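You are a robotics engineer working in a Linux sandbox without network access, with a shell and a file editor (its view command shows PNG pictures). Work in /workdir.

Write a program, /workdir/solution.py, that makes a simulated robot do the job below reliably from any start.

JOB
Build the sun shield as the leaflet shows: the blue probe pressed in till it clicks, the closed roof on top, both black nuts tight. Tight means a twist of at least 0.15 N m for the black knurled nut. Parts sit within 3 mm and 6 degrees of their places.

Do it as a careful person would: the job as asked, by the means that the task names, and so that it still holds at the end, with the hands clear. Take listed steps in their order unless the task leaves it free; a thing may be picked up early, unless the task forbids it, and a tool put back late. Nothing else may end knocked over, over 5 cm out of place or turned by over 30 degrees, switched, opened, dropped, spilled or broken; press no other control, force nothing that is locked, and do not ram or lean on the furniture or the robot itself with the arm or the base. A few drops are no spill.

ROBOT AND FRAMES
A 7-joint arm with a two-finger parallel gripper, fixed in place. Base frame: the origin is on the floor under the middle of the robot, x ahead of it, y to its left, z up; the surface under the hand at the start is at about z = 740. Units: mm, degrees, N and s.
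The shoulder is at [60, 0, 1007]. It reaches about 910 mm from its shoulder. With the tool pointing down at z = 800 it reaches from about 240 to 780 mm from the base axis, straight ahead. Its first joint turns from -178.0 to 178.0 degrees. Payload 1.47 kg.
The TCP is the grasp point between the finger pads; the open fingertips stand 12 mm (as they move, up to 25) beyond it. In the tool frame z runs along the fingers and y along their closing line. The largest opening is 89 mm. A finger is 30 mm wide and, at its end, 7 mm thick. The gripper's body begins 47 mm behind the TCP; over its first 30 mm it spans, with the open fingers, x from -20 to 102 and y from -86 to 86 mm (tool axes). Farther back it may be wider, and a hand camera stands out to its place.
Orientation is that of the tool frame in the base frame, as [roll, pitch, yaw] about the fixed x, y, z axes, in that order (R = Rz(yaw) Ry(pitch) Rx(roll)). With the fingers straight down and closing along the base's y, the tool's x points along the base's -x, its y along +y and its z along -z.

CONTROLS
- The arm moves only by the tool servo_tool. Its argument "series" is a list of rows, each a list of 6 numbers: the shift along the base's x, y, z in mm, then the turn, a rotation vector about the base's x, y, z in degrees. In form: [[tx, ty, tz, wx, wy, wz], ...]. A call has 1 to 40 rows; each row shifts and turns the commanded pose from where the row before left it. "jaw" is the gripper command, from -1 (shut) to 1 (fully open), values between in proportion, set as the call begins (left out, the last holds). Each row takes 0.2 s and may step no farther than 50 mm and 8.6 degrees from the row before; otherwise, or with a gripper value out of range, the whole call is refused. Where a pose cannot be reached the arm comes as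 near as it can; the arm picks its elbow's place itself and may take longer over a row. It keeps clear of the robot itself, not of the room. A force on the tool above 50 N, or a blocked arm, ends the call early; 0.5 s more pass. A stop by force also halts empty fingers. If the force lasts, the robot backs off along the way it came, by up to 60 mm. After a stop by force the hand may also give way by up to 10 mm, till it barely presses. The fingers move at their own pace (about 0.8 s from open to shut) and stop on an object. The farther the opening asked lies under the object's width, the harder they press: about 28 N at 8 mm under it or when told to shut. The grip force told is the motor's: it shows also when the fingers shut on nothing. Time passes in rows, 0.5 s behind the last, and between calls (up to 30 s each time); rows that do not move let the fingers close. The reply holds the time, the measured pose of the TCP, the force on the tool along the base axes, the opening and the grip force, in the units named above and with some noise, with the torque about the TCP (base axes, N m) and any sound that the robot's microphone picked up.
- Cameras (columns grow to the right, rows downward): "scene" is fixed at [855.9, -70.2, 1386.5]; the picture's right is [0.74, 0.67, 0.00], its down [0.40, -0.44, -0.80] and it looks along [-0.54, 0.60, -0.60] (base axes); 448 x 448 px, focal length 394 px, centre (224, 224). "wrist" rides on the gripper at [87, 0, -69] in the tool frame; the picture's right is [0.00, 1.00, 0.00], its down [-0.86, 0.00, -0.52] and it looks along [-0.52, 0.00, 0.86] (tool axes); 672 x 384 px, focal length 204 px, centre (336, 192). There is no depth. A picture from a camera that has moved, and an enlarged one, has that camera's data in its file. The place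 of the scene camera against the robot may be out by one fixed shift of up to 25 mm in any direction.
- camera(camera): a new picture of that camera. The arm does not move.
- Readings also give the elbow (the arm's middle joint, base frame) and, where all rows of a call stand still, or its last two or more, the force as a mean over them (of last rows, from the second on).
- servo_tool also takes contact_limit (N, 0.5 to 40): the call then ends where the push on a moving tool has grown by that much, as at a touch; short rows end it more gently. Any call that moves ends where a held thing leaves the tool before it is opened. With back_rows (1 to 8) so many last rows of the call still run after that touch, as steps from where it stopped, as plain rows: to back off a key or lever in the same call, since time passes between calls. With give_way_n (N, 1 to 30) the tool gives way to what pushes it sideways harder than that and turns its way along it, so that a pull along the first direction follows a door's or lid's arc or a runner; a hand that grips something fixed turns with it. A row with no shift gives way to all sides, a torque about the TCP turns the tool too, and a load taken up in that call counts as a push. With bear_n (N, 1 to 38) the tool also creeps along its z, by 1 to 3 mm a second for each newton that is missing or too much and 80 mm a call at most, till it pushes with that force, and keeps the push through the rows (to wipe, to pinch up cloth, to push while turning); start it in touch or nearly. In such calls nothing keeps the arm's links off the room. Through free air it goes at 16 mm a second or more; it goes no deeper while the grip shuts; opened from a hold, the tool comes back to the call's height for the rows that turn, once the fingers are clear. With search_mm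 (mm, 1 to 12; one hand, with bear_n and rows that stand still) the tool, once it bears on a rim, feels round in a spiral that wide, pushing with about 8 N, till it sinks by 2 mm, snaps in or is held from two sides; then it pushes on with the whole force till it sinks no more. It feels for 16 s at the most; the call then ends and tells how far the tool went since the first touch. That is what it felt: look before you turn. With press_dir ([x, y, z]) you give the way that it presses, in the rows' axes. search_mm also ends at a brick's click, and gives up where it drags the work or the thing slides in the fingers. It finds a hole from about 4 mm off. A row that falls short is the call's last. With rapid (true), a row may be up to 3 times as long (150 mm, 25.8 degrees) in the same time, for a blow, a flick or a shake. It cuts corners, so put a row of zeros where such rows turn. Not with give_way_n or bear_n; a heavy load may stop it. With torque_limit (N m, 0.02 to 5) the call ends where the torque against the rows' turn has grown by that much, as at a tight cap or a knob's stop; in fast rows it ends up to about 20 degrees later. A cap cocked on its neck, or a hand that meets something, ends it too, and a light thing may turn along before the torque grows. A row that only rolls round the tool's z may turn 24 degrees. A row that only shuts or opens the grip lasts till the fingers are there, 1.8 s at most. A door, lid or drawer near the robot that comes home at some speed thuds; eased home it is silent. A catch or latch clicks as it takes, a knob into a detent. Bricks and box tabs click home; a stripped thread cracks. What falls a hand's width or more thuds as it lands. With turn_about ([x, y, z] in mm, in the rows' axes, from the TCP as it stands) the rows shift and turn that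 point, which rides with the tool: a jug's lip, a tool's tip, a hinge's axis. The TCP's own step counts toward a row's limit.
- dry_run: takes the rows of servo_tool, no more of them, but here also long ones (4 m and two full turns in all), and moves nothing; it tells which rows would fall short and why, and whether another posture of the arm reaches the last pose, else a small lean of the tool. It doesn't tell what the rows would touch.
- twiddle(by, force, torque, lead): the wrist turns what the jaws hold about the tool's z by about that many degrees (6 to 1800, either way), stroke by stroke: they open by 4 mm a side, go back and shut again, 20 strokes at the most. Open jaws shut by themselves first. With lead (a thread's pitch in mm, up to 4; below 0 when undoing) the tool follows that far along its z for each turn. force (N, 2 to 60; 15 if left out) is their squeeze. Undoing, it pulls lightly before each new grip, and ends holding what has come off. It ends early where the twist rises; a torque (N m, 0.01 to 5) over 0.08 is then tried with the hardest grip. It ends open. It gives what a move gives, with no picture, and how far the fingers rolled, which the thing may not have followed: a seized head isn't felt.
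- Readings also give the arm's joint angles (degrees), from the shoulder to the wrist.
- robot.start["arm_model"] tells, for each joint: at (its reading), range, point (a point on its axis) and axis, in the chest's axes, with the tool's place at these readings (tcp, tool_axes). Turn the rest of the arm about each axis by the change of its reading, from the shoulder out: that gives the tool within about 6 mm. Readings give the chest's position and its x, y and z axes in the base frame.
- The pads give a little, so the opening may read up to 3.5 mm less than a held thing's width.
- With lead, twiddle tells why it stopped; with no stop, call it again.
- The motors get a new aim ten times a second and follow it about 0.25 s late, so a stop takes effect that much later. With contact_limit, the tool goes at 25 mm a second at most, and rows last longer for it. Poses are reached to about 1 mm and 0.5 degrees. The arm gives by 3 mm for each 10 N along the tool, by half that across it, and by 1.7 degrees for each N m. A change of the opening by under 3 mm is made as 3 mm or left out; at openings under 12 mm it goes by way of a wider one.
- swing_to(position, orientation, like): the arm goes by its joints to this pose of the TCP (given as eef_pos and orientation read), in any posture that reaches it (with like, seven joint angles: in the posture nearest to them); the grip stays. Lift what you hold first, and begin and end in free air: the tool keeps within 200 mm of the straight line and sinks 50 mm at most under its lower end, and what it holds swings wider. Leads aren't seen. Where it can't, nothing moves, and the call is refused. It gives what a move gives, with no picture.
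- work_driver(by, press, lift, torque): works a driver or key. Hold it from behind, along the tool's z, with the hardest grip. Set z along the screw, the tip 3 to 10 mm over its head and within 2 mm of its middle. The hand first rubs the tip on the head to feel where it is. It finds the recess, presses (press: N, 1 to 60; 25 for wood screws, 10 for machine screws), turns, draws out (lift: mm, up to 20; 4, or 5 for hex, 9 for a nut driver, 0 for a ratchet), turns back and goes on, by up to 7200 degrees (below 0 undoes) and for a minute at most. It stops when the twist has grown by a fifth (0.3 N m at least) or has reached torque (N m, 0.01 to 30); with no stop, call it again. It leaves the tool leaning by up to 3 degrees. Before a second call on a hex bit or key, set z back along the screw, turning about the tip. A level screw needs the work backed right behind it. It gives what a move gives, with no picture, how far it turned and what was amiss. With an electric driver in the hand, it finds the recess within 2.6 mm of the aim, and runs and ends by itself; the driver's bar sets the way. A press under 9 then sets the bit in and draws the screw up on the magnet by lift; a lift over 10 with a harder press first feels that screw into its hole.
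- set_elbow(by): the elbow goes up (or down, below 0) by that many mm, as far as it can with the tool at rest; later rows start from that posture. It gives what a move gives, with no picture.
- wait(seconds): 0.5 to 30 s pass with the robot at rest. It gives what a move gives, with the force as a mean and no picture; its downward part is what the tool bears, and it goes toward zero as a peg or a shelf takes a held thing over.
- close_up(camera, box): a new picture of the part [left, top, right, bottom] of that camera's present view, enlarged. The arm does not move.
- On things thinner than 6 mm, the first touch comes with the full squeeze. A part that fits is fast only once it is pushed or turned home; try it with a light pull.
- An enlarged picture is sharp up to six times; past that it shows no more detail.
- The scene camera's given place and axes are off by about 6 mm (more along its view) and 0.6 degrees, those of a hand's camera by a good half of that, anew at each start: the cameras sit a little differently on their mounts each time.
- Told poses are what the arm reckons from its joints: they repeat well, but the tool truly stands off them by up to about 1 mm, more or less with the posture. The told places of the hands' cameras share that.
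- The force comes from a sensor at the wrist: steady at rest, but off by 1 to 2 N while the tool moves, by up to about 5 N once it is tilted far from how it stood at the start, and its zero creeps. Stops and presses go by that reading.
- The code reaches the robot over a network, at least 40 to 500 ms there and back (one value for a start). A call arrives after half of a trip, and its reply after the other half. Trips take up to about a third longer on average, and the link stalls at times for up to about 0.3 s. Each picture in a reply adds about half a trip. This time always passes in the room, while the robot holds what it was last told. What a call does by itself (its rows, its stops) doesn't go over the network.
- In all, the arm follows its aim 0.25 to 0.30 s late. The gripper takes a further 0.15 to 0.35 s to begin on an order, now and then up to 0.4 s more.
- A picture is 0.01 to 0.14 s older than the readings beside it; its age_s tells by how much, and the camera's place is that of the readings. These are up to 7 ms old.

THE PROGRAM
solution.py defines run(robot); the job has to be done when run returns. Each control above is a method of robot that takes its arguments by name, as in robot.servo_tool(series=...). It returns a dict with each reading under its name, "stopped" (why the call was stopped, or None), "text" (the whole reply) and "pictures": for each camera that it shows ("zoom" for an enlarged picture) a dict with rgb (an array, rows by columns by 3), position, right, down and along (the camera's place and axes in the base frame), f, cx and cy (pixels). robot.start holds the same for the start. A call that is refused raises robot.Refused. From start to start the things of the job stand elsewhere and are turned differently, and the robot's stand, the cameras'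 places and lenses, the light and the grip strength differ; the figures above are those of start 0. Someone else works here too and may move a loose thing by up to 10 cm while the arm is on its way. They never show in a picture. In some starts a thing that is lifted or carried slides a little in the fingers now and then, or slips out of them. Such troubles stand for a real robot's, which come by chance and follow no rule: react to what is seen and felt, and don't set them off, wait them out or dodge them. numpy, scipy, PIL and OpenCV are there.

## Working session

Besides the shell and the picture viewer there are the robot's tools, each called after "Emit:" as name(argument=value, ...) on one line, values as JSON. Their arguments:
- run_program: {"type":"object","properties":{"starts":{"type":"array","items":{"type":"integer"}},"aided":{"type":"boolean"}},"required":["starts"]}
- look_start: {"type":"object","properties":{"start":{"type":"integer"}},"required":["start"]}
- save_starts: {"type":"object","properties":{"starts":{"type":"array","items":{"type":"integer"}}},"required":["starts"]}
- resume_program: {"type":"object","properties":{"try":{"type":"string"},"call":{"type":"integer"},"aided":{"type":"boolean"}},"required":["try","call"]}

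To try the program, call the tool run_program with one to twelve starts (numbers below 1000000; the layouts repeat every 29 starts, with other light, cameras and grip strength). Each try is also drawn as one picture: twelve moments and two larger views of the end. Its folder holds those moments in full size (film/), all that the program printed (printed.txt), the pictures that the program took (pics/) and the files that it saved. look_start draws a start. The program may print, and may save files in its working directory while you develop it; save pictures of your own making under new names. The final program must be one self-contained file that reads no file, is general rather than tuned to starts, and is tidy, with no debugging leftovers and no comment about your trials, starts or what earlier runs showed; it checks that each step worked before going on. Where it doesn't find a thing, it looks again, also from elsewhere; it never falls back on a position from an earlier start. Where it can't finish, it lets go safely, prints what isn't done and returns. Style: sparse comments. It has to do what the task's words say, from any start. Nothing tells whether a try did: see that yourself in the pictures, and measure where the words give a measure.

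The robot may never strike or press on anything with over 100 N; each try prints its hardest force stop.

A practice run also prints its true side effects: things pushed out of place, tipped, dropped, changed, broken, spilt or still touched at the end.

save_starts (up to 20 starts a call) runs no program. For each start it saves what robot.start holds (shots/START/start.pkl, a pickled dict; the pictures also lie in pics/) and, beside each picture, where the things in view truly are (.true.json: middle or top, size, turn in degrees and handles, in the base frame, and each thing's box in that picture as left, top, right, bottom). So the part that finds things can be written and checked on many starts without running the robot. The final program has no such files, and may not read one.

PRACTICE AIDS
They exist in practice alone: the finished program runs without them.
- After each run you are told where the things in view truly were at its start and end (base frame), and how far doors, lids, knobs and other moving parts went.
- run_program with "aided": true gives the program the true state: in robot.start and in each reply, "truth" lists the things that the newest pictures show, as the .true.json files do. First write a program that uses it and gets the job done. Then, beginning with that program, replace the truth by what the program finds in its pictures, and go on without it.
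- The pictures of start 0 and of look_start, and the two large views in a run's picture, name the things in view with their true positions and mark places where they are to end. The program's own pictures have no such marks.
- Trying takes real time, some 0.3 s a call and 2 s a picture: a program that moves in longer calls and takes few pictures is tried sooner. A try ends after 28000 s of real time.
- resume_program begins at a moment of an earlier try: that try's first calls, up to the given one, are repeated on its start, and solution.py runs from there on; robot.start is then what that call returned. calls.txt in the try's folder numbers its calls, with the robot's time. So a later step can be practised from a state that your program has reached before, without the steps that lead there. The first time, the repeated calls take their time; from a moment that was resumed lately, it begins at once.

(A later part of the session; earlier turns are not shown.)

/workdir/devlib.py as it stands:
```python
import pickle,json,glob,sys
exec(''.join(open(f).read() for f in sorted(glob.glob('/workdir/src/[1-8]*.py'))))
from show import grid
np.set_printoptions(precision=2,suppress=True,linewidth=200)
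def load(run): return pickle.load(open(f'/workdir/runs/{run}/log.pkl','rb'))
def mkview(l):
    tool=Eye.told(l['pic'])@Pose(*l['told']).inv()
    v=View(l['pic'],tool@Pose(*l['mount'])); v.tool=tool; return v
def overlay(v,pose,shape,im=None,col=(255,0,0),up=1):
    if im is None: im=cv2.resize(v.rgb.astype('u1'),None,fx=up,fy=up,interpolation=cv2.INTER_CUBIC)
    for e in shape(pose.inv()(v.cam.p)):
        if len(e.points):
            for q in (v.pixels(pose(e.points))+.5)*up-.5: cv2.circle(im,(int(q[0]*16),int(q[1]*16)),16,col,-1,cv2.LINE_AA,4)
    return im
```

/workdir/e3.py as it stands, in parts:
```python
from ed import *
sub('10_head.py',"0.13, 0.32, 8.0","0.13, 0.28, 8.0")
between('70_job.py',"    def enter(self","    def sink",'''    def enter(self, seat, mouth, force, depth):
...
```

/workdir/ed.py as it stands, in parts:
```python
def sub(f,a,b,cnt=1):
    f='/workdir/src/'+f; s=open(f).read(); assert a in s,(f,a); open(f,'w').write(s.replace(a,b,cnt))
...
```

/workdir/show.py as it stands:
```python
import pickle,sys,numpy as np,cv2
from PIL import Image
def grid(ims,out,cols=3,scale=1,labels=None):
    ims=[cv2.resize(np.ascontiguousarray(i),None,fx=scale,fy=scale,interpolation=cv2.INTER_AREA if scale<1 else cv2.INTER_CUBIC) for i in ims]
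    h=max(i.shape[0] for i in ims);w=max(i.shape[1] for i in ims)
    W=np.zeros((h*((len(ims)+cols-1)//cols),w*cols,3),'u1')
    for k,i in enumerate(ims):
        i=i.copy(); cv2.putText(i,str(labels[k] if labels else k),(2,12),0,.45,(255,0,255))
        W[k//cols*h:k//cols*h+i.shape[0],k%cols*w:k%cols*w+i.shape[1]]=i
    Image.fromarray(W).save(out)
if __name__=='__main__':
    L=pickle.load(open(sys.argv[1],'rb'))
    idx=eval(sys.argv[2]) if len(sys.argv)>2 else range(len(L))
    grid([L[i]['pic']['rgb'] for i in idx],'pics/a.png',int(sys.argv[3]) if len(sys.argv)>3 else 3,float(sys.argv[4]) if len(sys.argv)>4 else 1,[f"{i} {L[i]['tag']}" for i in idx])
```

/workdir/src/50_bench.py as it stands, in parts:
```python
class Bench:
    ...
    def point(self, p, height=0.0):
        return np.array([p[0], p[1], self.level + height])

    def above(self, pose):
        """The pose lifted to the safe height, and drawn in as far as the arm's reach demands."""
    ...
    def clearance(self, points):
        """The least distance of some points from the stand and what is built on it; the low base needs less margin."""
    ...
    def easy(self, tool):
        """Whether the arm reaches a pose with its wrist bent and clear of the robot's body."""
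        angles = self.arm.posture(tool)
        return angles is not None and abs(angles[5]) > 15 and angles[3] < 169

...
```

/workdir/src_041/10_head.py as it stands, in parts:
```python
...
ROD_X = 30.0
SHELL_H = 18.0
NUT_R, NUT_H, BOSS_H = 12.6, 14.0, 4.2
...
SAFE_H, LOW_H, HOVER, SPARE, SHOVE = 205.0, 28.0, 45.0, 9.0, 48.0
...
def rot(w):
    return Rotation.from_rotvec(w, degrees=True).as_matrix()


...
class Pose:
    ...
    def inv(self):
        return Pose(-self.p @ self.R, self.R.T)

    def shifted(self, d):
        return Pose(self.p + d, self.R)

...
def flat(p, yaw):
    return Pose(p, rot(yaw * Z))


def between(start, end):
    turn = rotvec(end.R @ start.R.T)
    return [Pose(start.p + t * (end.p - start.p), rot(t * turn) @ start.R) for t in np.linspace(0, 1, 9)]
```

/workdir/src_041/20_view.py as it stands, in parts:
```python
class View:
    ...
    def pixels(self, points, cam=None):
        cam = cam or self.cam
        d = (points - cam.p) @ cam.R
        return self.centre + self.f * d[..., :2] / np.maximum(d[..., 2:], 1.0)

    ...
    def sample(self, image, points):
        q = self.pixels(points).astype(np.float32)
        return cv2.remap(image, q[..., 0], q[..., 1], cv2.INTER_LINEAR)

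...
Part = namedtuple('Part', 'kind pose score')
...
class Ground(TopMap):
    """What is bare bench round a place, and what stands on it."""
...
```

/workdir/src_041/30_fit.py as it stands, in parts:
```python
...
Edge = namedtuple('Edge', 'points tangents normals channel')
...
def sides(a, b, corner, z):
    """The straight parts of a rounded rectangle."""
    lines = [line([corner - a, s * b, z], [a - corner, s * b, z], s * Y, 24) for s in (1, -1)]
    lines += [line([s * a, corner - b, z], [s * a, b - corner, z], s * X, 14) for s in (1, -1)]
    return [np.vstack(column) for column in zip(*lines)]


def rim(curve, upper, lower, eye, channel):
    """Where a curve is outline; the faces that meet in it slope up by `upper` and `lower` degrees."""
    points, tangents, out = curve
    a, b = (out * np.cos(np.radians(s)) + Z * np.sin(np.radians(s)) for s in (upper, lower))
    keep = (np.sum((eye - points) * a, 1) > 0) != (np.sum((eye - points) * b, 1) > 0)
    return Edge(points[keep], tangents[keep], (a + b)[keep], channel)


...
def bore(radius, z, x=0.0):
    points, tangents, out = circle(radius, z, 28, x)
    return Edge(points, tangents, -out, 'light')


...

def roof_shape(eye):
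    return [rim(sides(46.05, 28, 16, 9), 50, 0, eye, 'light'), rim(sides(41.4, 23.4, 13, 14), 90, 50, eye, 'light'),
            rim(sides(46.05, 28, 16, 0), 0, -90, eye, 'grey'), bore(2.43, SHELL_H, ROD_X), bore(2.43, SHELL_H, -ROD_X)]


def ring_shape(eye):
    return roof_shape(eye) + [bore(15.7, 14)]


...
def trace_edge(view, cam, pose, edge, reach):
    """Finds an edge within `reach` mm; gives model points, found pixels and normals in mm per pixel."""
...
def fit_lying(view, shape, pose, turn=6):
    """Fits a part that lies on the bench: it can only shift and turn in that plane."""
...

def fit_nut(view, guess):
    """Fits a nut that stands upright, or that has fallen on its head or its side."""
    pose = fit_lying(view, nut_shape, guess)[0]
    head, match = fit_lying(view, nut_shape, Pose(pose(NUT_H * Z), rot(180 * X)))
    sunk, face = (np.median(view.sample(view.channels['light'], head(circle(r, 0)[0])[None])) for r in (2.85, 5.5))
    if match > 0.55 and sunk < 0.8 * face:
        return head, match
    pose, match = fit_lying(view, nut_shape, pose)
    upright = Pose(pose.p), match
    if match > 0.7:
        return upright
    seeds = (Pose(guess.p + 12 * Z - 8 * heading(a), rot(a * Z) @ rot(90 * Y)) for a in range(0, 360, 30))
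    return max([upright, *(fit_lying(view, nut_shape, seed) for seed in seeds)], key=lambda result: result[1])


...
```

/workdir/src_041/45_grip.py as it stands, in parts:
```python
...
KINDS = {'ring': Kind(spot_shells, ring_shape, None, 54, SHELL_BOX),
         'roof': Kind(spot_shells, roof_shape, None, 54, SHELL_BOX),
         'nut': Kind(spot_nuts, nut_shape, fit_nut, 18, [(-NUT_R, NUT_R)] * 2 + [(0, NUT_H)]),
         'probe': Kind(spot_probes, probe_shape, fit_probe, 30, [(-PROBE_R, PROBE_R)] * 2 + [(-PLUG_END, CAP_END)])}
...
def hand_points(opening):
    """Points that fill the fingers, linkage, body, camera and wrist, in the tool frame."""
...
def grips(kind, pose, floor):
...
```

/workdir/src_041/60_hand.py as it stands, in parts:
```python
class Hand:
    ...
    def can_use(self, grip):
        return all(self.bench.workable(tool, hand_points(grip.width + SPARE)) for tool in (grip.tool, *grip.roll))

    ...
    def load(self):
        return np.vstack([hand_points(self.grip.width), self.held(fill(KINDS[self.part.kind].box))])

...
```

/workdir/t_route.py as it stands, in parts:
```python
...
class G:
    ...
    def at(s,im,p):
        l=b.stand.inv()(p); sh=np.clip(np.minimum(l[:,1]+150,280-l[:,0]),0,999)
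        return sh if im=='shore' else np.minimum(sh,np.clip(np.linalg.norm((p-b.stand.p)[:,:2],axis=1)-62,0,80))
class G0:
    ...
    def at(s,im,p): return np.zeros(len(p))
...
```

Emit:
run_program(starts=[290,291,292,293,294,295,296,297,298,299,300,301], aided=true)

```text
start 290: the program ran to its end; ended at 1002 s after 464 calls; force stops 0; side effects: none; picture: runs/043_start290/film.png
truly, at the start (base frame, mm): white louvre ring middle [195.0, 510.0, 749.0], turned 85.0 degrees; white louvre ring middle [402.0, 599.0, 749.0], turned 79.0 degrees; white louvre ring middle [517.0, 552.0, 749.0], turned -158.0 degrees; white shield roof middle [622.0, 389.0, 749.0], turned -67.0 degrees; blue air probe middle [417.0, 307.0, 747.0], turned 98.0 degrees; black knurled nut middle [255.0, 412.0, 747.0], turned -58.0 degrees; black knurled nut middle [504.0, 341.0, 747.0], turned 129.0 degrees; wooden probe holder middle [468.0, 260.0, 747.0], turned -45.0 degrees
truly, at the end (base frame, mm): white louvre ring middle [455.0, 423.0, 831.0], turned 135.0 degrees; white louvre ring middle [455.0, 423.0, 813.0], turned 135.0 degrees; white louvre ring middle [454.0, 422.0, 795.0], turned -45.0 degrees; white shield roof middle [455.0, 423.0, 849.0], turned -45.0 degrees; black knurled nut middle [433.0, 444.0, 865.0], turned -116.0 degrees; black knurled nut middle [475.0, 402.0, 865.0], turned 37.0 degrees; shield stand middle [454.0, 423.0, 805.0], turned -45.0 degrees; wooden probe holder middle [468.0, 260.0, 747.0], turned -45.0 degrees; shield leaflet middle [707.0, 684.0, 873.0], turned -42.0 degrees; scrap tray middle [364.0, 753.0, 754.0], turned -45.0 degrees
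The sun shield is built.

start 291: the program ran to its end; ended at 966 s after 436 calls; force stops 0; side effects: none; picture: runs/043_start291/film.png
truly, at the start (base frame, mm): white louvre ring middle [211.0, 359.0, 749.0], turned -71.0 degrees; white louvre ring middle [292.0, 587.0, 749.0], turned -5.0 degrees; white louvre ring middle [453.0, 534.0, 749.0], turned -106.0 degrees; white shield roof middle [480.0, 381.0, 749.0], turned -175.0 degrees; blue air probe middle [386.0, 338.0, 747.0], turned 167.0 degrees; black knurled nut middle [380.0, 238.0, 747.0], turned 150.0 degrees; black knurled nut middle [440.0, 295.0, 747.0], turned -71.0 degrees
truly, at the end (base frame, mm): white louvre ring middle [312.0, 423.0, 795.0], turned -45.0 degrees; white louvre ring middle [313.0, 423.0, 813.0], turned 135.0 degrees; white louvre ring middle [313.0, 423.0, 831.0], turned -45.0 degrees; white shield roof middle [313.0, 423.0, 849.0], turned -45.0 degrees; black knurled nut middle [291.0, 444.0, 865.0], turned 10.0 degrees; black knurled nut middle [334.0, 402.0, 865.0], turned -121.0 degrees; shield stand middle [312.0, 423.0, 805.0], turned -44.0 degrees; wooden probe holder middle [327.0, 260.0, 747.0], turned -45.0 degrees; scrap tray middle [223.0, 753.0, 754.0], turned -45.0 degrees; shield leaflet middle [570.0, 688.0, 873.0], turned -48.0 degrees
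The sun shield is built.

start 292: the program ran to its end; ended at 994 s after 447 calls; force stops 0; side effects: none; picture: runs/043_start292/film.png
truly, at the start (base frame, mm): white louvre ring middle [140.0, 420.0, 749.0], turned 149.0 degrees; white louvre ring middle [180.0, 601.0, 749.0], turned 70.0 degrees; white louvre ring middle [450.0, 487.0, 749.0], turned 133.0 degrees; white shield roof middle [214.0, 306.0, 749.0], turned 105.0 degrees; blue air probe middle [458.0, 304.0, 747.0], turned 105.0 degrees; black knurled nut middle [224.0, 503.0, 747.0], turned -131.0 degrees; black knurled nut middle [397.0, 223.0, 747.0], turned -155.0 degrees; shield stand middle [313.0, 423.0, 805.0], turned -45.0 degrees; wooden probe holder middle [327.0, 260.0, 747.0], turned -45.0 degrees
truly, at the end (base frame, mm): white louvre ring middle [313.0, 423.0, 813.0], turned 135.0 degrees; white louvre ring middle [313.0, 423.0, 831.0], turned 135.0 degrees; white louvre ring middle [313.0, 423.0, 795.0], turned 135.0 degrees; white shield roof middle [313.0, 423.0, 849.0], turned 135.0 degrees; black knurled nut middle [333.0, 402.0, 865.0], turned 98.0 degrees; black knurled nut middle [291.0, 444.0, 865.0], turned 115.0 degrees; shield stand middle [312.0, 423.0, 805.0], turned -45.0 degrees; wooden probe holder middle [327.0, 260.0, 747.0], turned -45.0 degrees; shield leaflet middle [550.0, 691.0, 873.0], turned -46.0 degrees; scrap tray middle [223.0, 753.0, 754.0], turned -45.0 degrees
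The sun shield is built.

start 293: the program ran to its end; ended at 1112 s after 473 calls; force stops 0; side effects: none; picture: runs/043_start293/film.png
truly, at the start (base frame, mm): white louvre ring middle [265.0, 482.0, 749.0], turned -65.0 degrees; white louvre ring middle [357.0, 550.0, 749.0], turned -41.0 degrees; white louvre ring middle [453.0, 593.0, 749.0], turned 117.0 degrees; white shield roof middle [634.0, 423.0, 749.0], turned -164.0 degrees; blue air probe middle [428.0, 283.0, 747.0], turned 40.0 degrees; black knurled nut middle [387.0, 356.0, 747.0], turned -77.0 degrees; black knurled nut middle [586.0, 538.0, 747.0], turned 85.0 degrees; shield stand middle [454.0, 423.0, 805.0], turned -45.0 degrees; wooden probe holder middle [468.0, 260.0, 747.0], turned -45.0 degrees
truly, at the end (base frame, mm): white louvre ring middle [453.0, 422.0, 831.0], turned -47.0 degrees; white louvre ring middle [453.0, 422.0, 795.0], turned -47.0 degrees; white louvre ring middle [453.0, 422.0, 813.0], turned 133.0 degrees; white shield roof middle [453.0, 422.0, 849.0], turned -47.0 degrees; black knurled nut middle [473.0, 400.0, 865.0], turned 73.0 degrees; black knurled nut middle [432.0, 444.0, 865.0], turned -2.0 degrees; shield stand middle [453.0, 422.0, 805.0], turned -47.0 degrees; wooden probe holder middle [468.0, 260.0, 747.0], turned -45.0 degrees; shield leaflet middle [696.0, 683.0, 873.0], turned -51.0 degrees; scrap tray middle [364.0, 753.0, 754.0], turned -45.0 degrees
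The sun shield is built.

start 294: the program ran to its end; ended at 1093 s after 503 calls; force stops 0; side effects: none; picture: runs/043_start294/film.png
truly, at the start (base frame, mm): white louvre ring middle [154.0, 549.0, 749.0], turned 116.0 degrees; white louvre ring middle [282.0, 622.0, 749.0], turned 169.0 degrees; white louvre ring middle [312.0, 385.0, 749.0], turned -136.0 degrees; white shield roof middle [502.0, 590.0, 749.0], turned -134.0 degrees; blue air probe middle [238.0, 509.0, 747.0], turned -120.0 degrees; black knurled nut middle [349.0, 305.0, 747.0], turned 117.0 degrees; black knurled nut middle [475.0, 422.0, 747.0], turned 11.0 degrees; wooden probe holder middle [397.0, 331.0, 747.0], turned -45.0 degrees; shield stand middle [383.0, 494.0, 805.0], turned -45.0 degrees
truly, at the end (base frame, mm): white louvre ring middle [381.0, 495.0, 831.0], turned 132.0 degrees; white louvre ring middle [381.0, 495.0, 813.0], turned -48.0 degrees; white louvre ring middle [381.0, 495.0, 795.0], turned -48.0 degrees; white shield roof middle [381.0, 495.0, 849.0], turned -48.0 degrees; black knurled nut middle [361.0, 516.0, 865.0], turned 68.0 degrees; black knurled nut middle [402.0, 472.0, 865.0], turned 38.0 degrees; shield stand middle [381.0, 494.0, 805.0], turned -47.0 degrees; wooden probe holder middle [397.0, 331.0, 747.0], turned -45.0 degrees; scrap tray middle [293.0, 824.0, 754.0], turned -45.0 degrees; shield leaflet middle [645.0, 769.0, 873.0], turned -43.0 degrees
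The sun shield is built.

start 295: the program ran to its end; ended at 923 s after 435 calls; force stops 0; side effects: none; picture: runs/043_start295/film.png
truly, at the start (base frame, mm): white louvre ring middle [207.0, 510.0, 749.0], turned -42.0 degrees; white louvre ring middle [315.0, 550.0, 749.0], turned 57.0 degrees; white louvre ring middle [307.0, 330.0, 749.0], turned -44.0 degrees; white shield roof middle [479.0, 520.0, 749.0], turned 38.0 degrees; blue air probe middle [547.0, 332.0, 747.0], turned -21.0 degrees; black knurled nut middle [269.0, 433.0, 747.0], turned -58.0 degrees; black knurled nut middle [524.0, 290.0, 747.0], turned 140.0 degrees; wooden probe holder middle [433.0, 225.0, 747.0], turned -45.0 degrees
truly, at the end (base frame, mm): white louvre ring middle [418.0, 388.0, 831.0], turned -47.0 degrees; white louvre ring middle [418.0, 388.0, 813.0], turned 133.0 degrees; white louvre ring middle [417.0, 387.0, 795.0], turned -47.0 degrees; white shield roof middle [417.0, 388.0, 849.0], turned 133.0 degrees; black knurled nut middle [397.0, 409.0, 865.0], turned -130.0 degrees; black knurled nut middle [438.0, 366.0, 865.0], turned 109.0 degrees; shield stand middle [417.0, 388.0, 805.0], turned -47.0 degrees; wooden probe holder middle [433.0, 225.0, 747.0], turned -45.0 degrees; shield leaflet middle [665.0, 651.0, 873.0], turned -49.0 degrees; scrap tray middle [329.0, 718.0, 754.0], turned -45.0 degrees
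The sun shield is built.

start 296: the program ran to its end; ended at 966 s after 476 calls; force stops 0; side effects: none; picture: runs/043_start296/film.png
truly, at the start (base frame, mm): white louvre ring middle [395.0, 248.0, 749.0], turned 111.0 degrees; white louvre ring middle [578.0, 457.0, 749.0], turned 139.0 degrees; white louvre ring middle [380.0, 446.0, 749.0], turned -94.0 degrees; white shield roof middle [691.0, 314.0, 749.0], turned 10.0 degrees; blue air probe middle [509.0, 73.0, 747.0], turned -1.0 degrees; black knurled nut middle [342.0, 356.0, 747.0], turned -28.0 degrees; black knurled nut middle [556.0, 222.0, 747.0], turned -61.0 degrees; wooden probe holder middle [503.0, 154.0, 747.0], turned -45.0 degrees
truly, at the end (base frame, mm): white louvre ring middle [489.0, 316.0, 795.0], turned -45.0 degrees; white louvre ring middle [488.0, 317.0, 813.0], turned -45.0 degrees; white louvre ring middle [488.0, 317.0, 831.0], turned 135.0 degrees; white shield roof middle [489.0, 317.0, 849.0], turned -45.0 degrees; black knurled nut middle [468.0, 338.0, 865.0], turned -80.0 degrees; black knurled nut middle [510.0, 295.0, 865.0], turned -16.0 degrees; shield stand middle [489.0, 316.0, 805.0], turned -45.0 degrees; wooden probe holder middle [503.0, 154.0, 747.0], turned -45.0 degrees; shield leaflet middle [736.0, 573.0, 873.0], turned -44.0 degrees; scrap tray middle [400.0, 647.0, 754.0], turned -45.0 degrees
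Trouble with the second ring: the ring stayed on the bench.
The sun shield is built.

start 297: the program ran to its end; ended at 1084 s after 555 calls; force stops 0; side effects: none; picture: runs/043_start297/film.png
truly, at the start (base frame, mm): white louvre ring middle [489.0, 508.0, 749.0], turned 155.0 degrees; white louvre ring middle [192.0, 425.0, 749.0], turned 26.0 degrees; white louvre ring middle [274.0, 515.0, 749.0], turned -50.0 degrees; white shield roof middle [501.0, 363.0, 749.0], turned -40.0 degrees; blue air probe middle [608.0, 403.0, 747.0], turned 8.0 degrees; black knurled nut middle [347.0, 620.0, 747.0], turned 53.0 degrees; black knurled nut middle [524.0, 430.0, 747.0], turned 40.0 degrees; wooden probe holder middle [397.0, 260.0, 747.0], turned -45.0 degrees; shield stand middle [383.0, 423.0, 805.0], turned -45.0 degrees
truly, at the end (base frame, mm): white louvre ring middle [383.0, 423.0, 795.0], turned -45.0 degrees; white louvre ring middle [384.0, 423.0, 831.0], turned 135.0 degrees; white louvre ring middle [384.0, 423.0, 813.0], turned -45.0 degrees; white shield roof middle [384.0, 423.0, 849.0], turned 135.0 degrees; black knurled nut middle [362.0, 444.0, 865.0], turned -92.0 degrees; black knurled nut middle [404.0, 402.0, 865.0], turned 1.0 degrees; shield stand middle [383.0, 423.0, 805.0], turned -45.0 degrees; wooden probe holder middle [397.0, 260.0, 747.0], turned -45.0 degrees; scrap tray middle [293.0, 753.0, 754.0], turned -45.0 degrees; shield leaflet middle [648.0, 701.0, 873.0], turned -42.0 degrees
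Trouble with the roof: the roof stayed on the bench.
Trouble with the second nut: it slipped out of the fingers.
The sun shield is built.

start 298: the program ran to its end; ended at 457 s after 265 calls; force stops 0; side effects: none; picture: runs/043_start298/film.png
truly, at the start (base frame, mm): white louvre ring middle [283.0, 480.0, 749.0], turned -78.0 degrees; white louvre ring middle [584.0, 545.0, 749.0], turned 169.0 degrees; white louvre ring middle [331.0, 658.0, 749.0], turned 89.0 degrees; white shield roof middle [541.0, 407.0, 749.0], turned 157.0 degrees; blue air probe middle [644.0, 403.0, 747.0], turned -71.0 degrees; black knurled nut middle [552.0, 633.0, 747.0], turned -87.0 degrees; black knurled nut middle [561.0, 302.0, 747.0], turned 7.0 degrees; wooden probe holder middle [468.0, 331.0, 747.0], turned -45.0 degrees; shield stand middle [454.0, 494.0, 805.0], turned -45.0 degrees
truly, at the end (base frame, mm): white louvre ring middle [455.0, 494.0, 795.0], turned -45.0 degrees; white louvre ring middle [454.0, 494.0, 831.0], turned -45.0 degrees; white louvre ring middle [454.0, 493.0, 813.0], turned 135.0 degrees; white shield roof middle [409.0, 420.0, 749.0], turned 146.0 degrees; blue air probe middle [454.0, 493.0, 811.0], turned -136.0 degrees; black knurled nut middle [552.0, 633.0, 747.0], turned -87.0 degrees; black knurled nut middle [561.0, 302.0, 747.0], turned 7.0 degrees; wooden probe holder middle [468.0, 331.0, 747.0], turned -45.0 degrees; shield stand middle [454.0, 494.0, 805.0], turned -45.0 degrees
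Trouble with the roof: it slipped out of the fingers.
Stopped, as no usable roof was found. Not done: the roof, the first nut, the second nut.

start 299: the program ran to its end; ended at 985 s after 490 calls; force stops 0; side effects: none; picture: runs/043_start299/film.png
truly, at the start (base frame, mm): white louvre ring middle [193.0, 586.0, 749.0], turned 62.0 degrees; white louvre ring middle [348.0, 640.0, 749.0], turned 42.0 degrees; white louvre ring middle [529.0, 475.0, 749.0], turned 29.0 degrees; white shield roof middle [308.0, 373.0, 749.0], turned 84.0 degrees; blue air probe middle [463.0, 573.0, 747.0], turned 3.0 degrees; black knurled nut middle [444.0, 306.0, 747.0], turned -36.0 degrees; black knurled nut middle [489.0, 393.0, 747.0], turned -43.0 degrees; wooden probe holder middle [397.0, 331.0, 747.0], turned -45.0 degrees; shield stand middle [383.0, 494.0, 805.0], turned -45.0 degrees
truly, at the end (base frame, mm): white louvre ring middle [383.0, 494.0, 831.0], turned 136.0 degrees; white louvre ring middle [383.0, 495.0, 813.0], turned 136.0 degrees; white louvre ring middle [382.0, 494.0, 795.0], turned 136.0 degrees; white shield roof middle [382.0, 494.0, 849.0], turned 136.0 degrees; black knurled nut middle [361.0, 515.0, 865.0], turned -39.0 degrees; black knurled nut middle [404.0, 473.0, 865.0], turned -91.0 degrees; shield stand middle [383.0, 494.0, 805.0], turned -44.0 degrees; wooden probe holder middle [397.0, 331.0, 747.0], turned -45.0 degrees; shield leaflet middle [634.0, 755.0, 873.0], turned -44.0 degrees; scrap tray middle [293.0, 824.0, 754.0], turned -45.0 degrees
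Trouble with the second nut: it slipped out of the fingers.
The sun shield is built.

start 300: the program ran to its end; ended at 963 s after 453 calls; force stops 0; side effects: none; picture: runs/043_start300/film.png
truly, at the start (base frame, mm): white louvre ring middle [203.0, 457.0, 749.0], turned 141.0 degrees; white louvre ring middle [244.0, 309.0, 749.0], turned 92.0 degrees; white louvre ring middle [340.0, 551.0, 749.0], turned -131.0 degrees; white shield roof middle [449.0, 480.0, 749.0], turned 126.0 degrees; blue air probe middle [447.0, 260.0, 747.0], turned 140.0 degrees; black knurled nut middle [509.0, 318.0, 747.0], turned -101.0 degrees; black knurled nut middle [460.0, 338.0, 747.0], turned 143.0 degrees; wooden probe holder middle [362.0, 225.0, 747.0], turned -45.0 degrees; shield stand middle [348.0, 387.0, 805.0], turned -45.0 degrees
truly, at the end (base frame, mm): white louvre ring middle [348.0, 389.0, 813.0], turned 136.0 degrees; white louvre ring middle [348.0, 388.0, 795.0], turned 136.0 degrees; white louvre ring middle [347.0, 389.0, 831.0], turned -44.0 degrees; white shield roof middle [348.0, 388.0, 849.0], turned 136.0 degrees; black knurled nut middle [326.0, 409.0, 865.0], turned -129.0 degrees; black knurled nut middle [369.0, 368.0, 865.0], turned 99.0 degrees; shield stand middle [347.0, 388.0, 805.0], turned -44.0 degrees; wooden probe holder middle [362.0, 225.0, 747.0], turned -45.0 degrees; scrap tray middle [258.0, 718.0, 754.0], turned -45.0 degrees; shield leaflet middle [616.0, 665.0, 873.0], turned -45.0 degrees
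The sun shield is built.

start 301: the program ran to its end; ended at 1005 s after 437 calls; force stops 0; side effects: none; picture: runs/043_start301/film.png
truly, at the start (base frame, mm): white louvre ring middle [290.0, 303.0, 749.0], turned 135.0 degrees; white louvre ring middle [268.0, 583.0, 749.0], turned 54.0 degrees; white louvre ring middle [208.0, 409.0, 749.0], turned 16.0 degrees; white shield roof middle [568.0, 335.0, 749.0], turned -11.0 degrees; blue air probe middle [351.0, 324.0, 747.0], turned 147.0 degrees; black knurled nut middle [489.0, 170.0, 747.0], turned 172.0 degrees; black knurled nut middle [310.0, 461.0, 747.0], turned -66.0 degrees; shield stand middle [419.0, 387.0, 805.0], turned -45.0 degrees; wooden probe holder middle [433.0, 225.0, 747.0], turned -45.0 degrees
truly, at the end (base frame, mm): white louvre ring middle [419.0, 388.0, 795.0], turned 136.0 degrees; white louvre ring middle [419.0, 388.0, 831.0], turned 136.0 degrees; white louvre ring middle [419.0, 388.0, 813.0], turned 136.0 degrees; white shield roof middle [419.0, 388.0, 849.0], turned 136.0 degrees; black knurled nut middle [396.0, 408.0, 865.0], turned 131.0 degrees; black knurled nut middle [440.0, 367.0, 865.0], turned -125.0 degrees; shield stand middle [418.0, 388.0, 805.0], turned -44.0 degrees; wooden probe holder middle [433.0, 225.0, 747.0], turned -45.0 degrees; scrap tray middle [329.0, 718.0, 754.0], turned -45.0 degrees; shield leaflet middle [685.0, 667.0, 873.0], turned -43.0 degrees
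The sun shield is built.
```

```bash
cd /workdir; grep -n "left the tool" runs/043_start298/trace.txt | cut -c1-300; grep -n "route" runs/043_start298/trace.txt | tail -2;  tail -62 runs/043_start298/trace.txt | cut -c1-200 | head -40; python3 - <<'E'
import pickle
L=pickle.load(open('runs/043_start298/log.pkl','rb'))
for t in L[-1]['truth'] or []:
    print(t['name'],t['centre'],t.get('tilt'))
for i,l in enumerate(L[-20:]):
    print(len(L)-20+i,l['tag'],[(t['centre'],t['tilt']) for t in l['truth'] if 'roof' in t['name']])
E
```

```text
303:228 407.8 servo go<<genexpr><glide  [389.8, 455.6, 945.3] [-179.8, 0.0, -23.2] F [0.4, 0.3, 0.0] [-0.02, 0.08, 0.01] w 16.8 2.7 [51 18  3 97 -1 64 78] ['heard: thud', 'stopped in row 14: the held thing left the tool; the commanded pose is now the measured one']
199:270.5 route 1 [-202.97   30.28   29.25] [-107.39  -62.     28.  ] [  0.   0. 159.] 2001.2697401464695
250:336.2 route 1 [-225.87  -86.32   29.28] [-107.39  -62.     28.  ] [  0.   0. 159.] 1998.2369876611037
392.0 locate roof [540.32 405.71 740.72] [0.11 0.62 0.  ] [0. 0. 1.] 0.9924242424242424
221 394.6 servo feel<pick<fetch {'contact_limit': 5} [540.1, 405.6, 783.5] [-179.9, 0.1, -23.1] F [0.5, 0.1, 0.0] [0.0, 0.08, 0.01] w 64.9 0.1 [41 43 -1 86  1 51 63] 
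222    pic 66 close<locate<pick
394.6 locate roof [540.58 405.74 740.72] [0.26 0.03 0.  ] [0. 0. 1.] 0.9924242424242424
223 397.0 servo feel<pick<fetch {'contact_limit': 5} [540.3, 405.8, 763.2] [-180.0, 0.1, -23.1] F [0.5, 0.1, 0.2] [-0.01, 0.09, 0.02] w 64.9 0.0 [41 45 -1 86  1 49 63] 
224    pic 67 close<locate<pick
397.0 locate roof [540.5  405.73 740.72] [-0.08 -0.02  0.  ] [0. 0. 1.] 0.946969696969697
225 399.4 servo hold_still<jaws<pick {'jaw': -1.0} [540.3, 405.7, 763.7] [-180.0, 0.1, -23.1] F [0.5, 0.14, 0.18] [0.0, 0.1, 0.02] w 55.9 28.3 [41 45 -1 86  1 49 63] 
226 400.9 servo go<move<pick  [539.9, 405.5, 791.8] [-180.0, 0.1, -23.1] F [0.4, 0.0, -0.5] [0.02, 0.08, 0.0] w 55.9 27.5 [41 42 -1 86  1 52 63] 
227 404.2 servo go<rise<travel  [540.0, 405.7, 944.9] [-180.0, 0.1, -23.2] F [0.5, -0.1, -0.4] [0.03, 0.09, 0.01] w 55.9 27.3 [41 33 -1 75  1 72 63] 
228 407.8 servo go<<genexpr><glide  [389.8, 455.6, 945.3] [-179.8, 0.0, -23.2] F [0.4, 0.3, 0.0] [-0.02, 0.08, 0.01] w 16.8 2.7 [51 18  3 97 -1 64 78] ['heard: thud', 'stopped in row 14: the held thin
229 409.6 servo hold_still<jaws<release {'jaw': 0.46} [389.8, 455.7, 945.2] [-179.8, 0.0, -23.2] F [0.41, -0.04, -0.03] [0.02, 0.07, 0.01] w 64.4 0.1 [51 18  3 97 -1 64 78] 
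230 413.9 swing swing<travel<view_stand  [515.4, 434.7, 959.2] [-179.9, -3.9, 134.9] F [0.4, 0.0, -0.1] [0.01, 0.09, 0.02] w 64.4 0.0 [ 40  33   4  73   2  75 -93] 
231    pic 68 close<view_stand<shell_on
413.9 track [ 0.23 -0.37  0.  ] 0.7833333333333333
413.9 seated? roof [  0.11   0.44 -17.73] [-0.13  0.04  0.3 ] 0.9015151515151515
232 415.9 swing swing<travel<view_stand  [514.9, 433.2, 959.1] [-179.9, -3.9, 134.8] F [0.4, 0.2, 0.2] [-0.02, 0.08, 0.01] w 64.4 0.0 [ 40  33   4  73   2  74 -92] 
233    pic 69 close<view_stand<track_stand
415.9 track [-0.2   0.02  0.  ] 0.8166666666666667
415.9    top 0.30554955923344096 0.8939393939393939
234 419.3 swing swing<travel<look_down  [413.9, 439.2, 1063.7] [179.9, -16.0, 51.3] F [0.5, 0.1, -0.2] [0.01, 0.08, 0.02] w 64.4 0.1 [ 53   4  -2 101   0  59   0] 
235    pic 70 wide<candidates<search
236 422.2 swing swing<travel<look_down  [367.9, 366.1, 945.8] [179.9, -15.9, 50.4] F [0.6, 0.3, -0.2] [-0.02, 0.1, 0.02] w 64.4 0.1 [ 52  -7  -2 134   0  38   0] 
237    pic 71 close<locate<search
422.2 locate roof [408.63 418.88 740.72] [0.88 0.97 0.  ] [0. 0. 1.] 0.42424242424242425
238    pic 72 wide<search<fetch
239    pic 73 close<search<fetch
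422.2 perched roof [408.81 418.62 750.98] [-3.54 -3.54  1.15] 0.8787878787878788 0.9618555
240 426.4 swing swing<travel<look_down  [495.8, 540.4, 1063.3] [-179.8, -16.1, 51.3] F [0.5, 0.3, 0.1] [-0.03, 0.1, 0.03] w 64.4 0.0 [51 34  0 59  0 71  0] 
241    pic 74 wide<candidates<search
242 430.2 swing swing<travel<look_down  [263.7, 567.1, 1063.7] [179.9, -16.2, 70.3] F [0.5, 0.6, 0.2] [-0.08, 0.08, 0.03] w 64.4 0.2 [68 11  3 92 -1 60  0] 
243    pic 75 wide<candidates<search
244 434.8 swing swing<travel<look_down  [369.6, 364.2, 945.5] [179.8, -16.1, 50.2] F [0.4, 0.3, 0.1] [-0.02, 0.09, 0.02] w 64.4 0.2 [ 48  -7   1 134   0  37  -1] 
245    pic 76 close<locate<search
434.8 locate roof [408.78 418.79 740.72] [-1.24  3.38  0.  ] [0. 0. 1.] 0.42424242424242425
246    pic 77 wide<search<fetch
247    pic 78 close<search<fetch
434.8 perched roof [408.74 418.68 751.02] [-3.17 -3.25  1.18] 0.8712121212121212 0.94832385
248 438.4 swing swing<travel<look_down  [513.8, 361.2, 1063.6] [180.0, -15.7, 38.7] F [0.8, 0.2, -0.4] [-0.01, 0.12, 0.02] w 64.4 0.0 [42  7 -3 97  1 60 -1] 
249    pic 79 wide<candidates<search
white louvre ring [455.0, 494.0, 795.0] 0
white louvre ring [454.0, 494.0, 831.0] 0
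white louvre ring [454.0, 493.0, 813.0] 0
white shield roof [409.0, 420.0, 749.0] 180
blue air probe [454.0, 493.0, 811.0] 1
black knurled nut [552.0, 633.0, 747.0] 0
black knurled nut [561.0, 302.0, 747.0] 0
wooden probe holder [468.0, 331.0, 747.0] 0
shield stand [454.0, 494.0, 805.0] 0
71 237 locate [([409.0, 420.0, 749.0], 180)]
72 238 search [([409.0, 420.0, 749.0], 180)]
73 239 search [([409.0, 420.0, 749.0], 180)]
74 241 candidates [([409.0, 420.0, 749.0], 180)]
75 243 candidates [([409.0, 420.0, 749.0], 180)]
76 245 locate [([409.0, 420.0, 749.0], 180)]
77 246 search [([409.0, 420.0, 749.0], 180)]
78 247 search [([409.0, 420.0, 749.0], 180)]
79 249 candidates [([409.0, 420.0, 749.0], 180)]
80 251 locate [([409.0, 420.0, 749.0], 180)]
81 252 search [([409.0, 420.0, 749.0], 180)]
82 253 search [([409.0, 420.0, 749.0], 180)]
83 255 candidates [([409.0, 420.0, 749.0], 180)]
84 257 locate [([409.0, 420.0, 749.0], 180)]
85 258 search [([409.0, 420.0, 749.0], 180)]
86 259 search [([409.0, 420.0, 749.0], 180)]
87 261 candidates [([409.0, 420.0, 749.0], 180)]
88 263 locate [([409.0, 420.0, 749.0], 180)]
89 264 search [([409.0, 420.0, 749.0], 180)]
90 265 search [([409.0, 420.0, 749.0], 180)]
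```

```bash
cd /workdir; grep -c "high route" runs/043*/trace.txt | tr '\n' ' '; echo; grep -h " route " runs/043*/trace.txt | awk '{print $3}' | sort | uniq -c; for f in runs/043*/trace.txt; do grep -B22 "high route" $f | grep " grip " | sed "s|^|$f |"; done; cat runs/043_start298/printed.txt; grep -n "high route" -A3 -B1 runs/043_start298/trace.txt | cut -c1-200; grep -n "grip roof\|grip ring\|put down" runs/043_start298/trace.txt
```

```text
runs/043_start290/trace.txt:0 runs/043_start291/trace.txt:0 runs/043_start292/trace.txt:0 runs/043_start293/trace.txt:0 runs/043_start294/trace.txt:0 runs/043_start295/trace.txt:0 runs/043_start296/trace.txt:0 runs/043_start297/trace.txt:0 runs/043_start298/trace.txt:0 runs/043_start299/trace.txt:0 runs/043_start300/trace.txt:0 runs/043_start301/trace.txt:0 
     48 1
     35 2
Trouble with the roof: it slipped out of the fingers.
Stopped, as no usable roof was found. Not done: the roof, the first nut, the second nut.
107:131.8 grip ring 56 False 0 42.0 43.3 -10.668145861387416
124:174.7 put down [233.49 591.88 767.83] 2.259998184804658
133:184.8 grip ring 56 True 0 0 2.6 102.14584386986601
185:250.7 grip ring 56 True 0 0 0.5 89.40552173224695
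236:314.7 grip ring 56 True 0 0 1.9 -10.627629674406473
288:380.5 grip roof 56 False 0 20.0 21.6 -23.209126542095564
```

```bash
cd /workdir; sed -n 272,290p runs/043_start298/trace.txt | cut -c1-170; cat > t_why2.py <<'E'
import sys; sys.argv=['x']
from t_route import *
L=load('043_start298')
b.level=740.72; b.stand=flat([454.3,493.6,740.72],-45); b.plugged=True; b.stacked=3
v=mkview(L[65]); print(L[65]['tag'],L[63]['tag'])
pose=flat([540.3,405.4,740.72],156.8)
g=Ground(v,b.point(pose.p),150); part=Part('roof',pose,1)
box=KINDS['roof'].box
for grip in grips('roof',pose,b.level):
    if grip.cost>20: continue
    points = grip.tool(hand_points(grip.width + SPARE))
    low = points[points[:, 2] < b.level + 20]
    local = part.pose.inv()(low)
    low = low[np.linalg.norm(local - np.clip(local, *np.transpose(box)), np.inf, axis=1) > 5]
    hover=grip.tool.shifted(HOVER*Z); top=b.above(hover); hand=hand_points(grip.width+SPARE)
    print(grip.ready,round(grip.tool.yaw),g.at(g.clutter,low).sum(),h.can_use(grip),b.clearance(grip.tool(hand)),b.easy(grip.tool),top and b.clearance(Pose((top.p+hover.p)/2,grip.tool.R)(hand)))
im=np.hstack([v.sample(v.rgb,g.points).astype('u1'),np.dstack([g.clutter*255]*3).astype('u1')])
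cv2.imwrite('pics/a.png',cv2.resize(im[...,::-1],None,fx=3,fy=3))
E
python3 t_why2.py
```

```text
206 368.7 servo hold_still<jaws<release {'jaw': 0.46} [457.7, 488.8, 845.2] [-179.9, 0.2, 135.2] F [0.33, 0.09, 0.18] [-0.02, 0.06, 0.01] w 64.9 0.0 [ 31  41  28  83 -21 
207 370.6 servo go<rise<travel  [456.7, 489.1, 945.6] [-179.9, 0.2, 135.2] F [0.4, 0.0, 0.0] [0.02, 0.08, 0.0] w 64.9 0.1 [ 31  36  29  74 -18  74 -75] 
208 372.1 swing swing<travel<view_stand  [515.5, 433.6, 959.6] [180.0, -4.1, 134.9] F [0.2, 0.2, -0.1] [-0.03, 0.05, 0.01] w 64.9 0.1 [ 40  33   2  73   3  74 -93] 
209    pic 60 close<view_stand<shell_on
372.1 track [-0.19  0.22  0.  ] 0.9411764705882353
372.1 seated? ring [ 0.3  -0.12  0.02] [-0.11 -0.01  0.14] 0.91875
210 373.6 swing swing<travel<view_stand  [515.7, 433.9, 959.8] [-180.0, -4.1, 135.0] F [0.4, -0.2, 0.0] [0.03, 0.07, 0.01] w 64.9 0.1 [ 40  33   2  73   3  74 -93] 
211    pic 61 close<view_stand<track_stand
373.6 track [0.11 0.07 0.  ] 1.0
373.6    top 0.11508587968728534 0.9015151515151515
212 376.9 swing swing<travel<look_down  [414.9, 439.3, 1063.4] [179.8, -16.0, 51.5] F [0.4, 0.0, 0.0] [0.02, 0.08, 0.02] w 64.9 0.0 [ 55   4  -4 101   0  59   0] 
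213    pic 62 wide<candidates<search
214 380.5 swing swing<travel<look_down  [490.6, 362.8, 946.7] [-180.0, -16.0, 40.2] F [0.4, 0.0, 0.1] [0.01, 0.08, 0.02] w 64.9 0.0 [ 40   8   0 115   0  40   0] 
215    pic 63 close<locate<search
380.5 locate roof [540.21 405.09 740.72] [ 0.23 -1.09  0.  ] [0. 0. 1.] 1.0
216    pic 64 wide<search<fetch
380.5 grip roof 56 False 0 20.0 21.6 -23.209126542095564
217 383.2 servo hold_still<jaws<pick {'jaw': 0.46} [491.7, 362.4, 945.2] [-180.0, -15.9, 40.2] F [0.45, 0.01, 0.06] [0.0, 0.09, 0.02] w 64.9 0.1 [ 40   8   0 115   0  40 
218 385.5 swing swing<travel<pick  [540.4, 405.2, 945.1] [-180.0, 0.1, -23.1] F [0.4, -0.1, -0.2] [0.02, 0.07, 0.01] w 64.9 0.1 [41 33 -1 75  1 72 63] 
220 locate 215 locate
True 157 0 False -10.43604839774423 True 54.945016991396415
False 157 0 False -10.93604839774423 True 50.48441511674061
True -23 0 False 3.56395160225577 True 46.029694468257176
False -23 0 True 7.205245397318741 True 50.48441511674061
```

```bash
cd /workdir; python3 - <<'E'
from devlib import *
ims=[]
for run,tagi in (('043_start298',None),('042_start261',None)):
    L=load(run)
    idx=[i for i,l in enumerate(L) if l['truth'] and any(t.get('tilt',0)>170 and 'white' in t['name'] for t in l['truth']) and 'locate' in l['tag']]
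    l=L[idx[0]]; t=[t for t in l['truth'] if t.get('tilt',0)>170 and 'white' in t['name']][0]; print(run,idx,t)
    v=mkview(l); sh=KINDS['roof' if 'roof' in t['name'] else 'ring'].shape
    yaw=t.get('turn',t.get('yaw'))
    pose=Pose(np.r_[t['centre'][:2],740.7+18],rot(yaw*Z)@rot(180*X))
    p,m=fit_lying(v,sh,pose); print(p.p,m)
    ims.append(overlay(v,p,sh))
cv2.imwrite('pics/a.png',np.vstack(ims)[...,::-1])
E
```

```text
043_start298 [71, 76, 80, 84, 88] {'name': 'white shield roof', 'centre': [409.0, 420.0, 749.0], 'size': [92.0, 56.0, 18.0], 'yaw': 146.0, 'tilt': 180, 'foot_top_z': [740.0, 758.0]}
[408.65 418.7  758.7 ] 0.6136363636363636
042_start261 [124, 128, 132, 136, 140, 144] {'name': 'white louvre ring', 'centre': [303.0, 396.0, 749.0], 'size': [92.0, 56.0, 18.0], 'yaw': 100.0, 'tilt': 180, 'foot_top_z': [740.0, 758.0]}
[302.82 395.37 758.7 ] 0.55
```

View /workdir/pics/a.png

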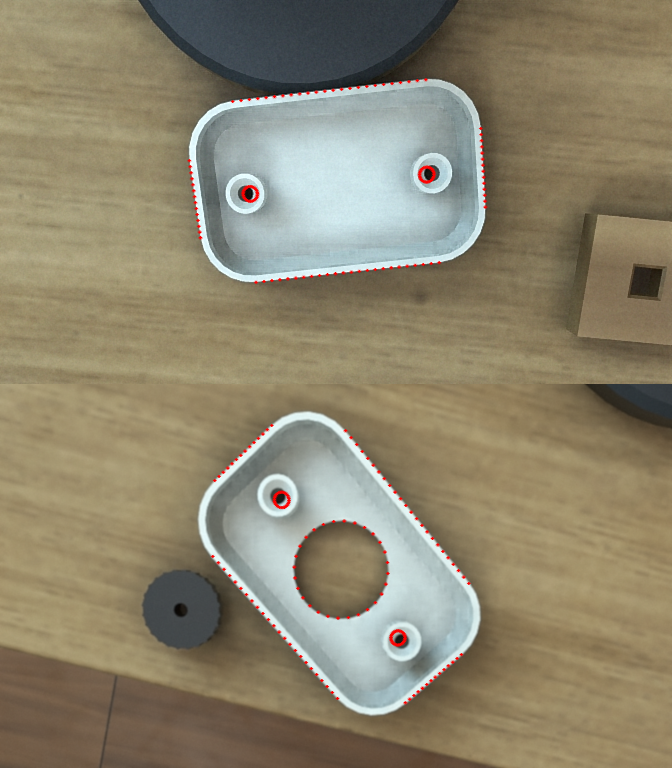

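```bash
cd /workdir; python3 - <<'E'
from ed import *
sub('30_fit.py','''def roof_shape(eye):
    return [rim(sides(46.05, 28, 16, 9), 50, 0, eye, 'light'), rim(sides(41.4, 23.4, 13, 14), 90, 50, eye, 'light'),
            rim(sides(46.05, 28, 16, 0), 0, -90, eye, 'grey'), bore(2.43, SHELL_H, ROD_X), bore(2.43, SHELL_H, -ROD_X)]
''','''def roof_shape(eye):
    edges = [rim(sides(46.05, 28, 16, 9), 50, 0, eye, 'light'), rim(sides(41.4, 23.4, 13, 14), 90, 50, eye, 'light'),
             rim(sides(46.05, 28, 16, 0), 0, -90, eye, 'grey')]
    if eye[2] > 0:
        return edges + [bore(2.43, SHELL_H, x) for x in (ROD_X, -ROD_X)]
    points, tangents, out = sides(46.05 - WALL, 28 - WALL, 14, 0)
    return edges + [Edge(points, tangents, -out, 'light')]
''',1)
sub('10_head.py','SHELL_H = 18.0','SHELL_H, WALL = 18.0, 2.5',1)
sub('30_fit.py','''def fit_nut(view, guess):''','''def fit_shell(shape, view, guess):
    """Fits a ring or a roof that lies the right way up, or that has fallen on its back."""
    upright = fit_lying(view, shape, guess)
    upturned = fit_lying(view, shape, upright[0] @ Pose(SHELL_H * Z, rot(180 * X)))
    return upturned if upturned[1] > max(upright[1], 0.7) else upright


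def fit_nut(view, guess):''',1)
E
cat > t_up.py <<'E'
from devlib import *
import os
res=[]
for d in sorted(glob.glob('runs/04[23]*')+glob.glob('runs/03[38]*')):
    try: L=load(d[5:])
    except: continue
    T=[l for l in open(d+'/trace.txt')]
    for k,line in enumerate(T):
        if 'close<locate<search' in line and ('locate ring' in T[k+1] or 'locate roof' in T[k+1]):
            l=L[int(line.split()[2])]; kind=T[k+1].split()[2]
            p=np.array(T[k+1].split('[')[1].split(']')[0].split(),float)
            c=[t for t in l['truth'] if kind in t['name']]
            if not c: continue
            t=min(c,key=lambda t:np.linalg.norm(np.array(t['centre'][:2])-p[:2]))
            v=mkview(l); sh=KINDS[kind].shape
            up=fit_lying(v,sh,flat(p,t['yaw'])); dn=fit_lying(v,sh,up[0]@Pose(SHELL_H*Z,rot(180*X)))
            res.append((t['tilt'],t['centre'][2],round(up[1],2),round(dn[1],2),d[5:],kind))
for r in res:
    if r[0]>3 or r[1]>750 or r[3]>0.4: print(r)
print(len(res),min(r[2] for r in res if r[0]<3))
E
python3 t_up.py
```

```text
(180, 749.0, np.float64(0.46), np.float64(0.54), '042_start261', 'ring')
(180, 749.0, np.float64(0.42), np.float64(0.57), '042_start261', 'ring')
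(180, 749.0, np.float64(0.43), np.float64(0.64), '042_start261', 'ring')
(180, 749.0, np.float64(0.24), np.float64(0.32), '042_start261', 'ring')
(180, 749.0, np.float64(0.44), np.float64(0.57), '042_start261', 'ring')
(180, 749.0, np.float64(0.42), np.float64(0.58), '042_start261', 'ring')
(18, 758.0, np.float64(0.36), np.float64(0.24), '042_start268', 'ring')
(180, 749.0, np.float64(0.42), np.float64(0.64), '043_start298', 'roof')
(180, 749.0, np.float64(0.42), np.float64(0.7), '043_start298', 'roof')
(180, 749.0, np.float64(0.42), np.float64(0.61), '043_start298', 'roof')
(180, 749.0, np.float64(0.42), np.float64(0.72), '043_start298', 'roof')
(180, 749.0, np.float64(0.42), np.float64(0.64), '043_start298', 'roof')
192 1.0
```

```bash
cd /workdir; cat > t_up2.py <<'E'
from devlib import *
for run,idx,yaw,c in (('043_start298',[71,76,80],146,(409,419)),('042_start261',[124,128,132,136,140],100,(303,395.5))):
    L=load(run)
    for i in idx:
        v=mkview(L[i]); pose=Pose(np.r_[c,758.7],rot(yaw*Z)@rot(180*X))
        sh=lambda eye:[Edge(*sides(46.05,28,16,0),'light')]
        p,m=fit_lying(v,sh,pose); out=[round(m,2)]
        p2,m2=fit_lying(v,lambda eye:[Edge(*sides(46.05,28,16,0),'grey')],pose); out.append(round(m2,2))
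        for w in (1.5,2,2.5,3,3.5):
            pts,t,o=sides(46.05-w,28-w,14,0)
            q=trace_edge(v,v.cam,p,Edge(pts,t,-o,'light'),1.0)
            miss=np.sum((v.pixels(p(q[0]))-q[1])*q[2],1)
            out.append((w,round(np.sum(abs(miss)<.45)/len(pts),2),round(np.median(miss),2) if len(miss) else None))
        print(run,i,*[np.array(o,float) for o in out])
E
python3 t_up2.py
```

```text
043_start298 71 1.0 0.79 [ 1.5   0.   -0.62] [ 2.    1.   -0.09] [2.5  0.57 0.44] [3.   0.   0.95] [3.5  0.09 1.32]
043_start298 76 1.0 0.74 [ 1.5  0.  -0.6] [ 2.    1.   -0.08] [2.5  0.58 0.44] [3.   0.   0.96] [3.5  0.11 0.77]
043_start298 80 1.0 0.72 [ 1.5  0.  -0.6] [ 2.    1.   -0.09] [2.5  0.54 0.44] [3.   0.01 0.96] [3.5  0.09 0.16]
042_start261 124 1.0 0.5 [ 1.5   0.03 -0.63] [ 2.    1.   -0.13] [2.5  0.68 0.39] [3.   0.   0.89] [3.5  0.04 1.3 ]
042_start261 128 1.0 0.5 [ 1.5   0.03 -0.69] [ 2.    1.   -0.17] [2.5  0.72 0.33] [3.   0.   0.85] [3.5  0.01 1.3 ]
042_start261 132 1.0 0.5 [ 1.5   0.   -0.72] [ 2.    1.   -0.19] [2.5  0.68 0.31] [3.   0.01 0.8 ] [3.5  0.04 1.27]
042_start261 136 1.0 0.5 [ 1.5   0.01 -0.66] [ 2.    1.   -0.14] [2.5  0.71 0.37] [3.   0.   0.87] [3.5  0.01 1.3 ]
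042_start261 140 1.0 0.5 [ 1.5   0.   -0.76] [ 2.    1.   -0.23] [2.5  0.76 0.28] [3.   0.   0.79] [3.5  0.03 1.26]
```

```bash
cd /workdir; python3 - <<'E'
from ed import *
between('30_fit.py','def roof_shape(eye):','def ring_shape(eye):','''def roof_shape(eye):
    if eye[2] < 0:
        points, tangents, out = sides(44.15, 26.1, 14, 0)
        return [Edge(*sides(46.05, 28, 16, 0), 'light'), Edge(points, tangents, -out, 'light')]
    return [rim(sides(46.05, 28, 16, 9), 50, 0, eye, 'light'), rim(sides(41.4, 23.4, 13, 14), 90, 50, eye, 'light'),
            rim(sides(46.05, 28, 16, 0), 0, -90, eye, 'grey'), bore(2.43, SHELL_H, ROD_X), bore(2.43, SHELL_H, -ROD_X)]


''')
sub('10_head.py','SHELL_H, WALL = 18.0, 2.5','SHELL_H = 18.0',1)
E
cat ed.py; grep -n "def roof_shape" -A14 src/30_fit.py; python3 t_up.py
```

```text
def sub(f,a,b,cnt=1):
    f='/workdir/src/'+f; s=open(f).read(); assert a in s,(f,a); open(f,'w').write(s.replace(a,b,cnt))
def between(f,a,b,new):
    f='/workdir/src/'+f; s=open(f).read(); i=s.index(a); j=s.index(b,i+1) if b else len(s); open(f,'w').write(s[:i]+new+s[j:])
74:def roof_shape(eye):
75-    if eye[2] < 0:
76-        points, tangents, out = sides(44.15, 26.1, 14, 0)
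77-        return [Edge(*sides(46.05, 28, 16, 0), 'light'), Edge(points, tangents, -out, 'light')]
78-    return [rim(sides(46.05, 28, 16, 9), 50, 0, eye, 'light'), rim(sides(41.4, 23.4, 13, 14), 90, 50, eye, 'light'),
79-            rim(sides(46.05, 28, 16, 0), 0, -90, eye, 'grey'), bore(2.43, SHELL_H, ROD_X), bore(2.43, SHELL_H, -ROD_X)]
80-
81-
82-def ring_shape(eye):
83-    return roof_shape(eye) + [bore(15.7, 14)]
84-
85-
86-def nut_shape(eye):
87-    """The knurl, and the bore, the boss's countersink or the boss, whichever shows."""
88-    edges = [rim(circle(NUT_R, NUT_H, 60), 90, 0, eye, 'dark'), rim(circle(NUT_R, BOSS_H, 60), 0, -90, eye, 'dark'),
(180, 749.0, np.float64(0.46), np.float64(1.0), '042_start261', 'ring')
(180, 749.0, np.float64(0.42), np.float64(1.0), '042_start261', 'ring')
(180, 749.0, np.float64(0.43), np.float64(0.98), '042_start261', 'ring')
(180, 749.0, np.float64(0.24), np.float64(0.53), '042_start261', 'ring')
(180, 749.0, np.float64(0.44), np.float64(0.97), '042_start261', 'ring')
(180, 749.0, np.float64(0.42), np.float64(1.0), '042_start261', 'ring')
(18, 758.0, np.float64(0.36), np.float64(0.28), '042_start268', 'ring')
(180, 749.0, np.float64(0.42), np.float64(1.0), '043_start298', 'roof')
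(180, 749.0, np.float64(0.42), np.float64(1.0), '043_start298', 'roof')
(180, 749.0, np.float64(0.42), np.float64(1.0), '043_start298', 'roof')
(180, 749.0, np.float64(0.42), np.float64(1.0), '043_start298', 'roof')
(180, 749.0, np.float64(0.42), np.float64(1.0), '043_start298', 'roof')
192 1.0
```

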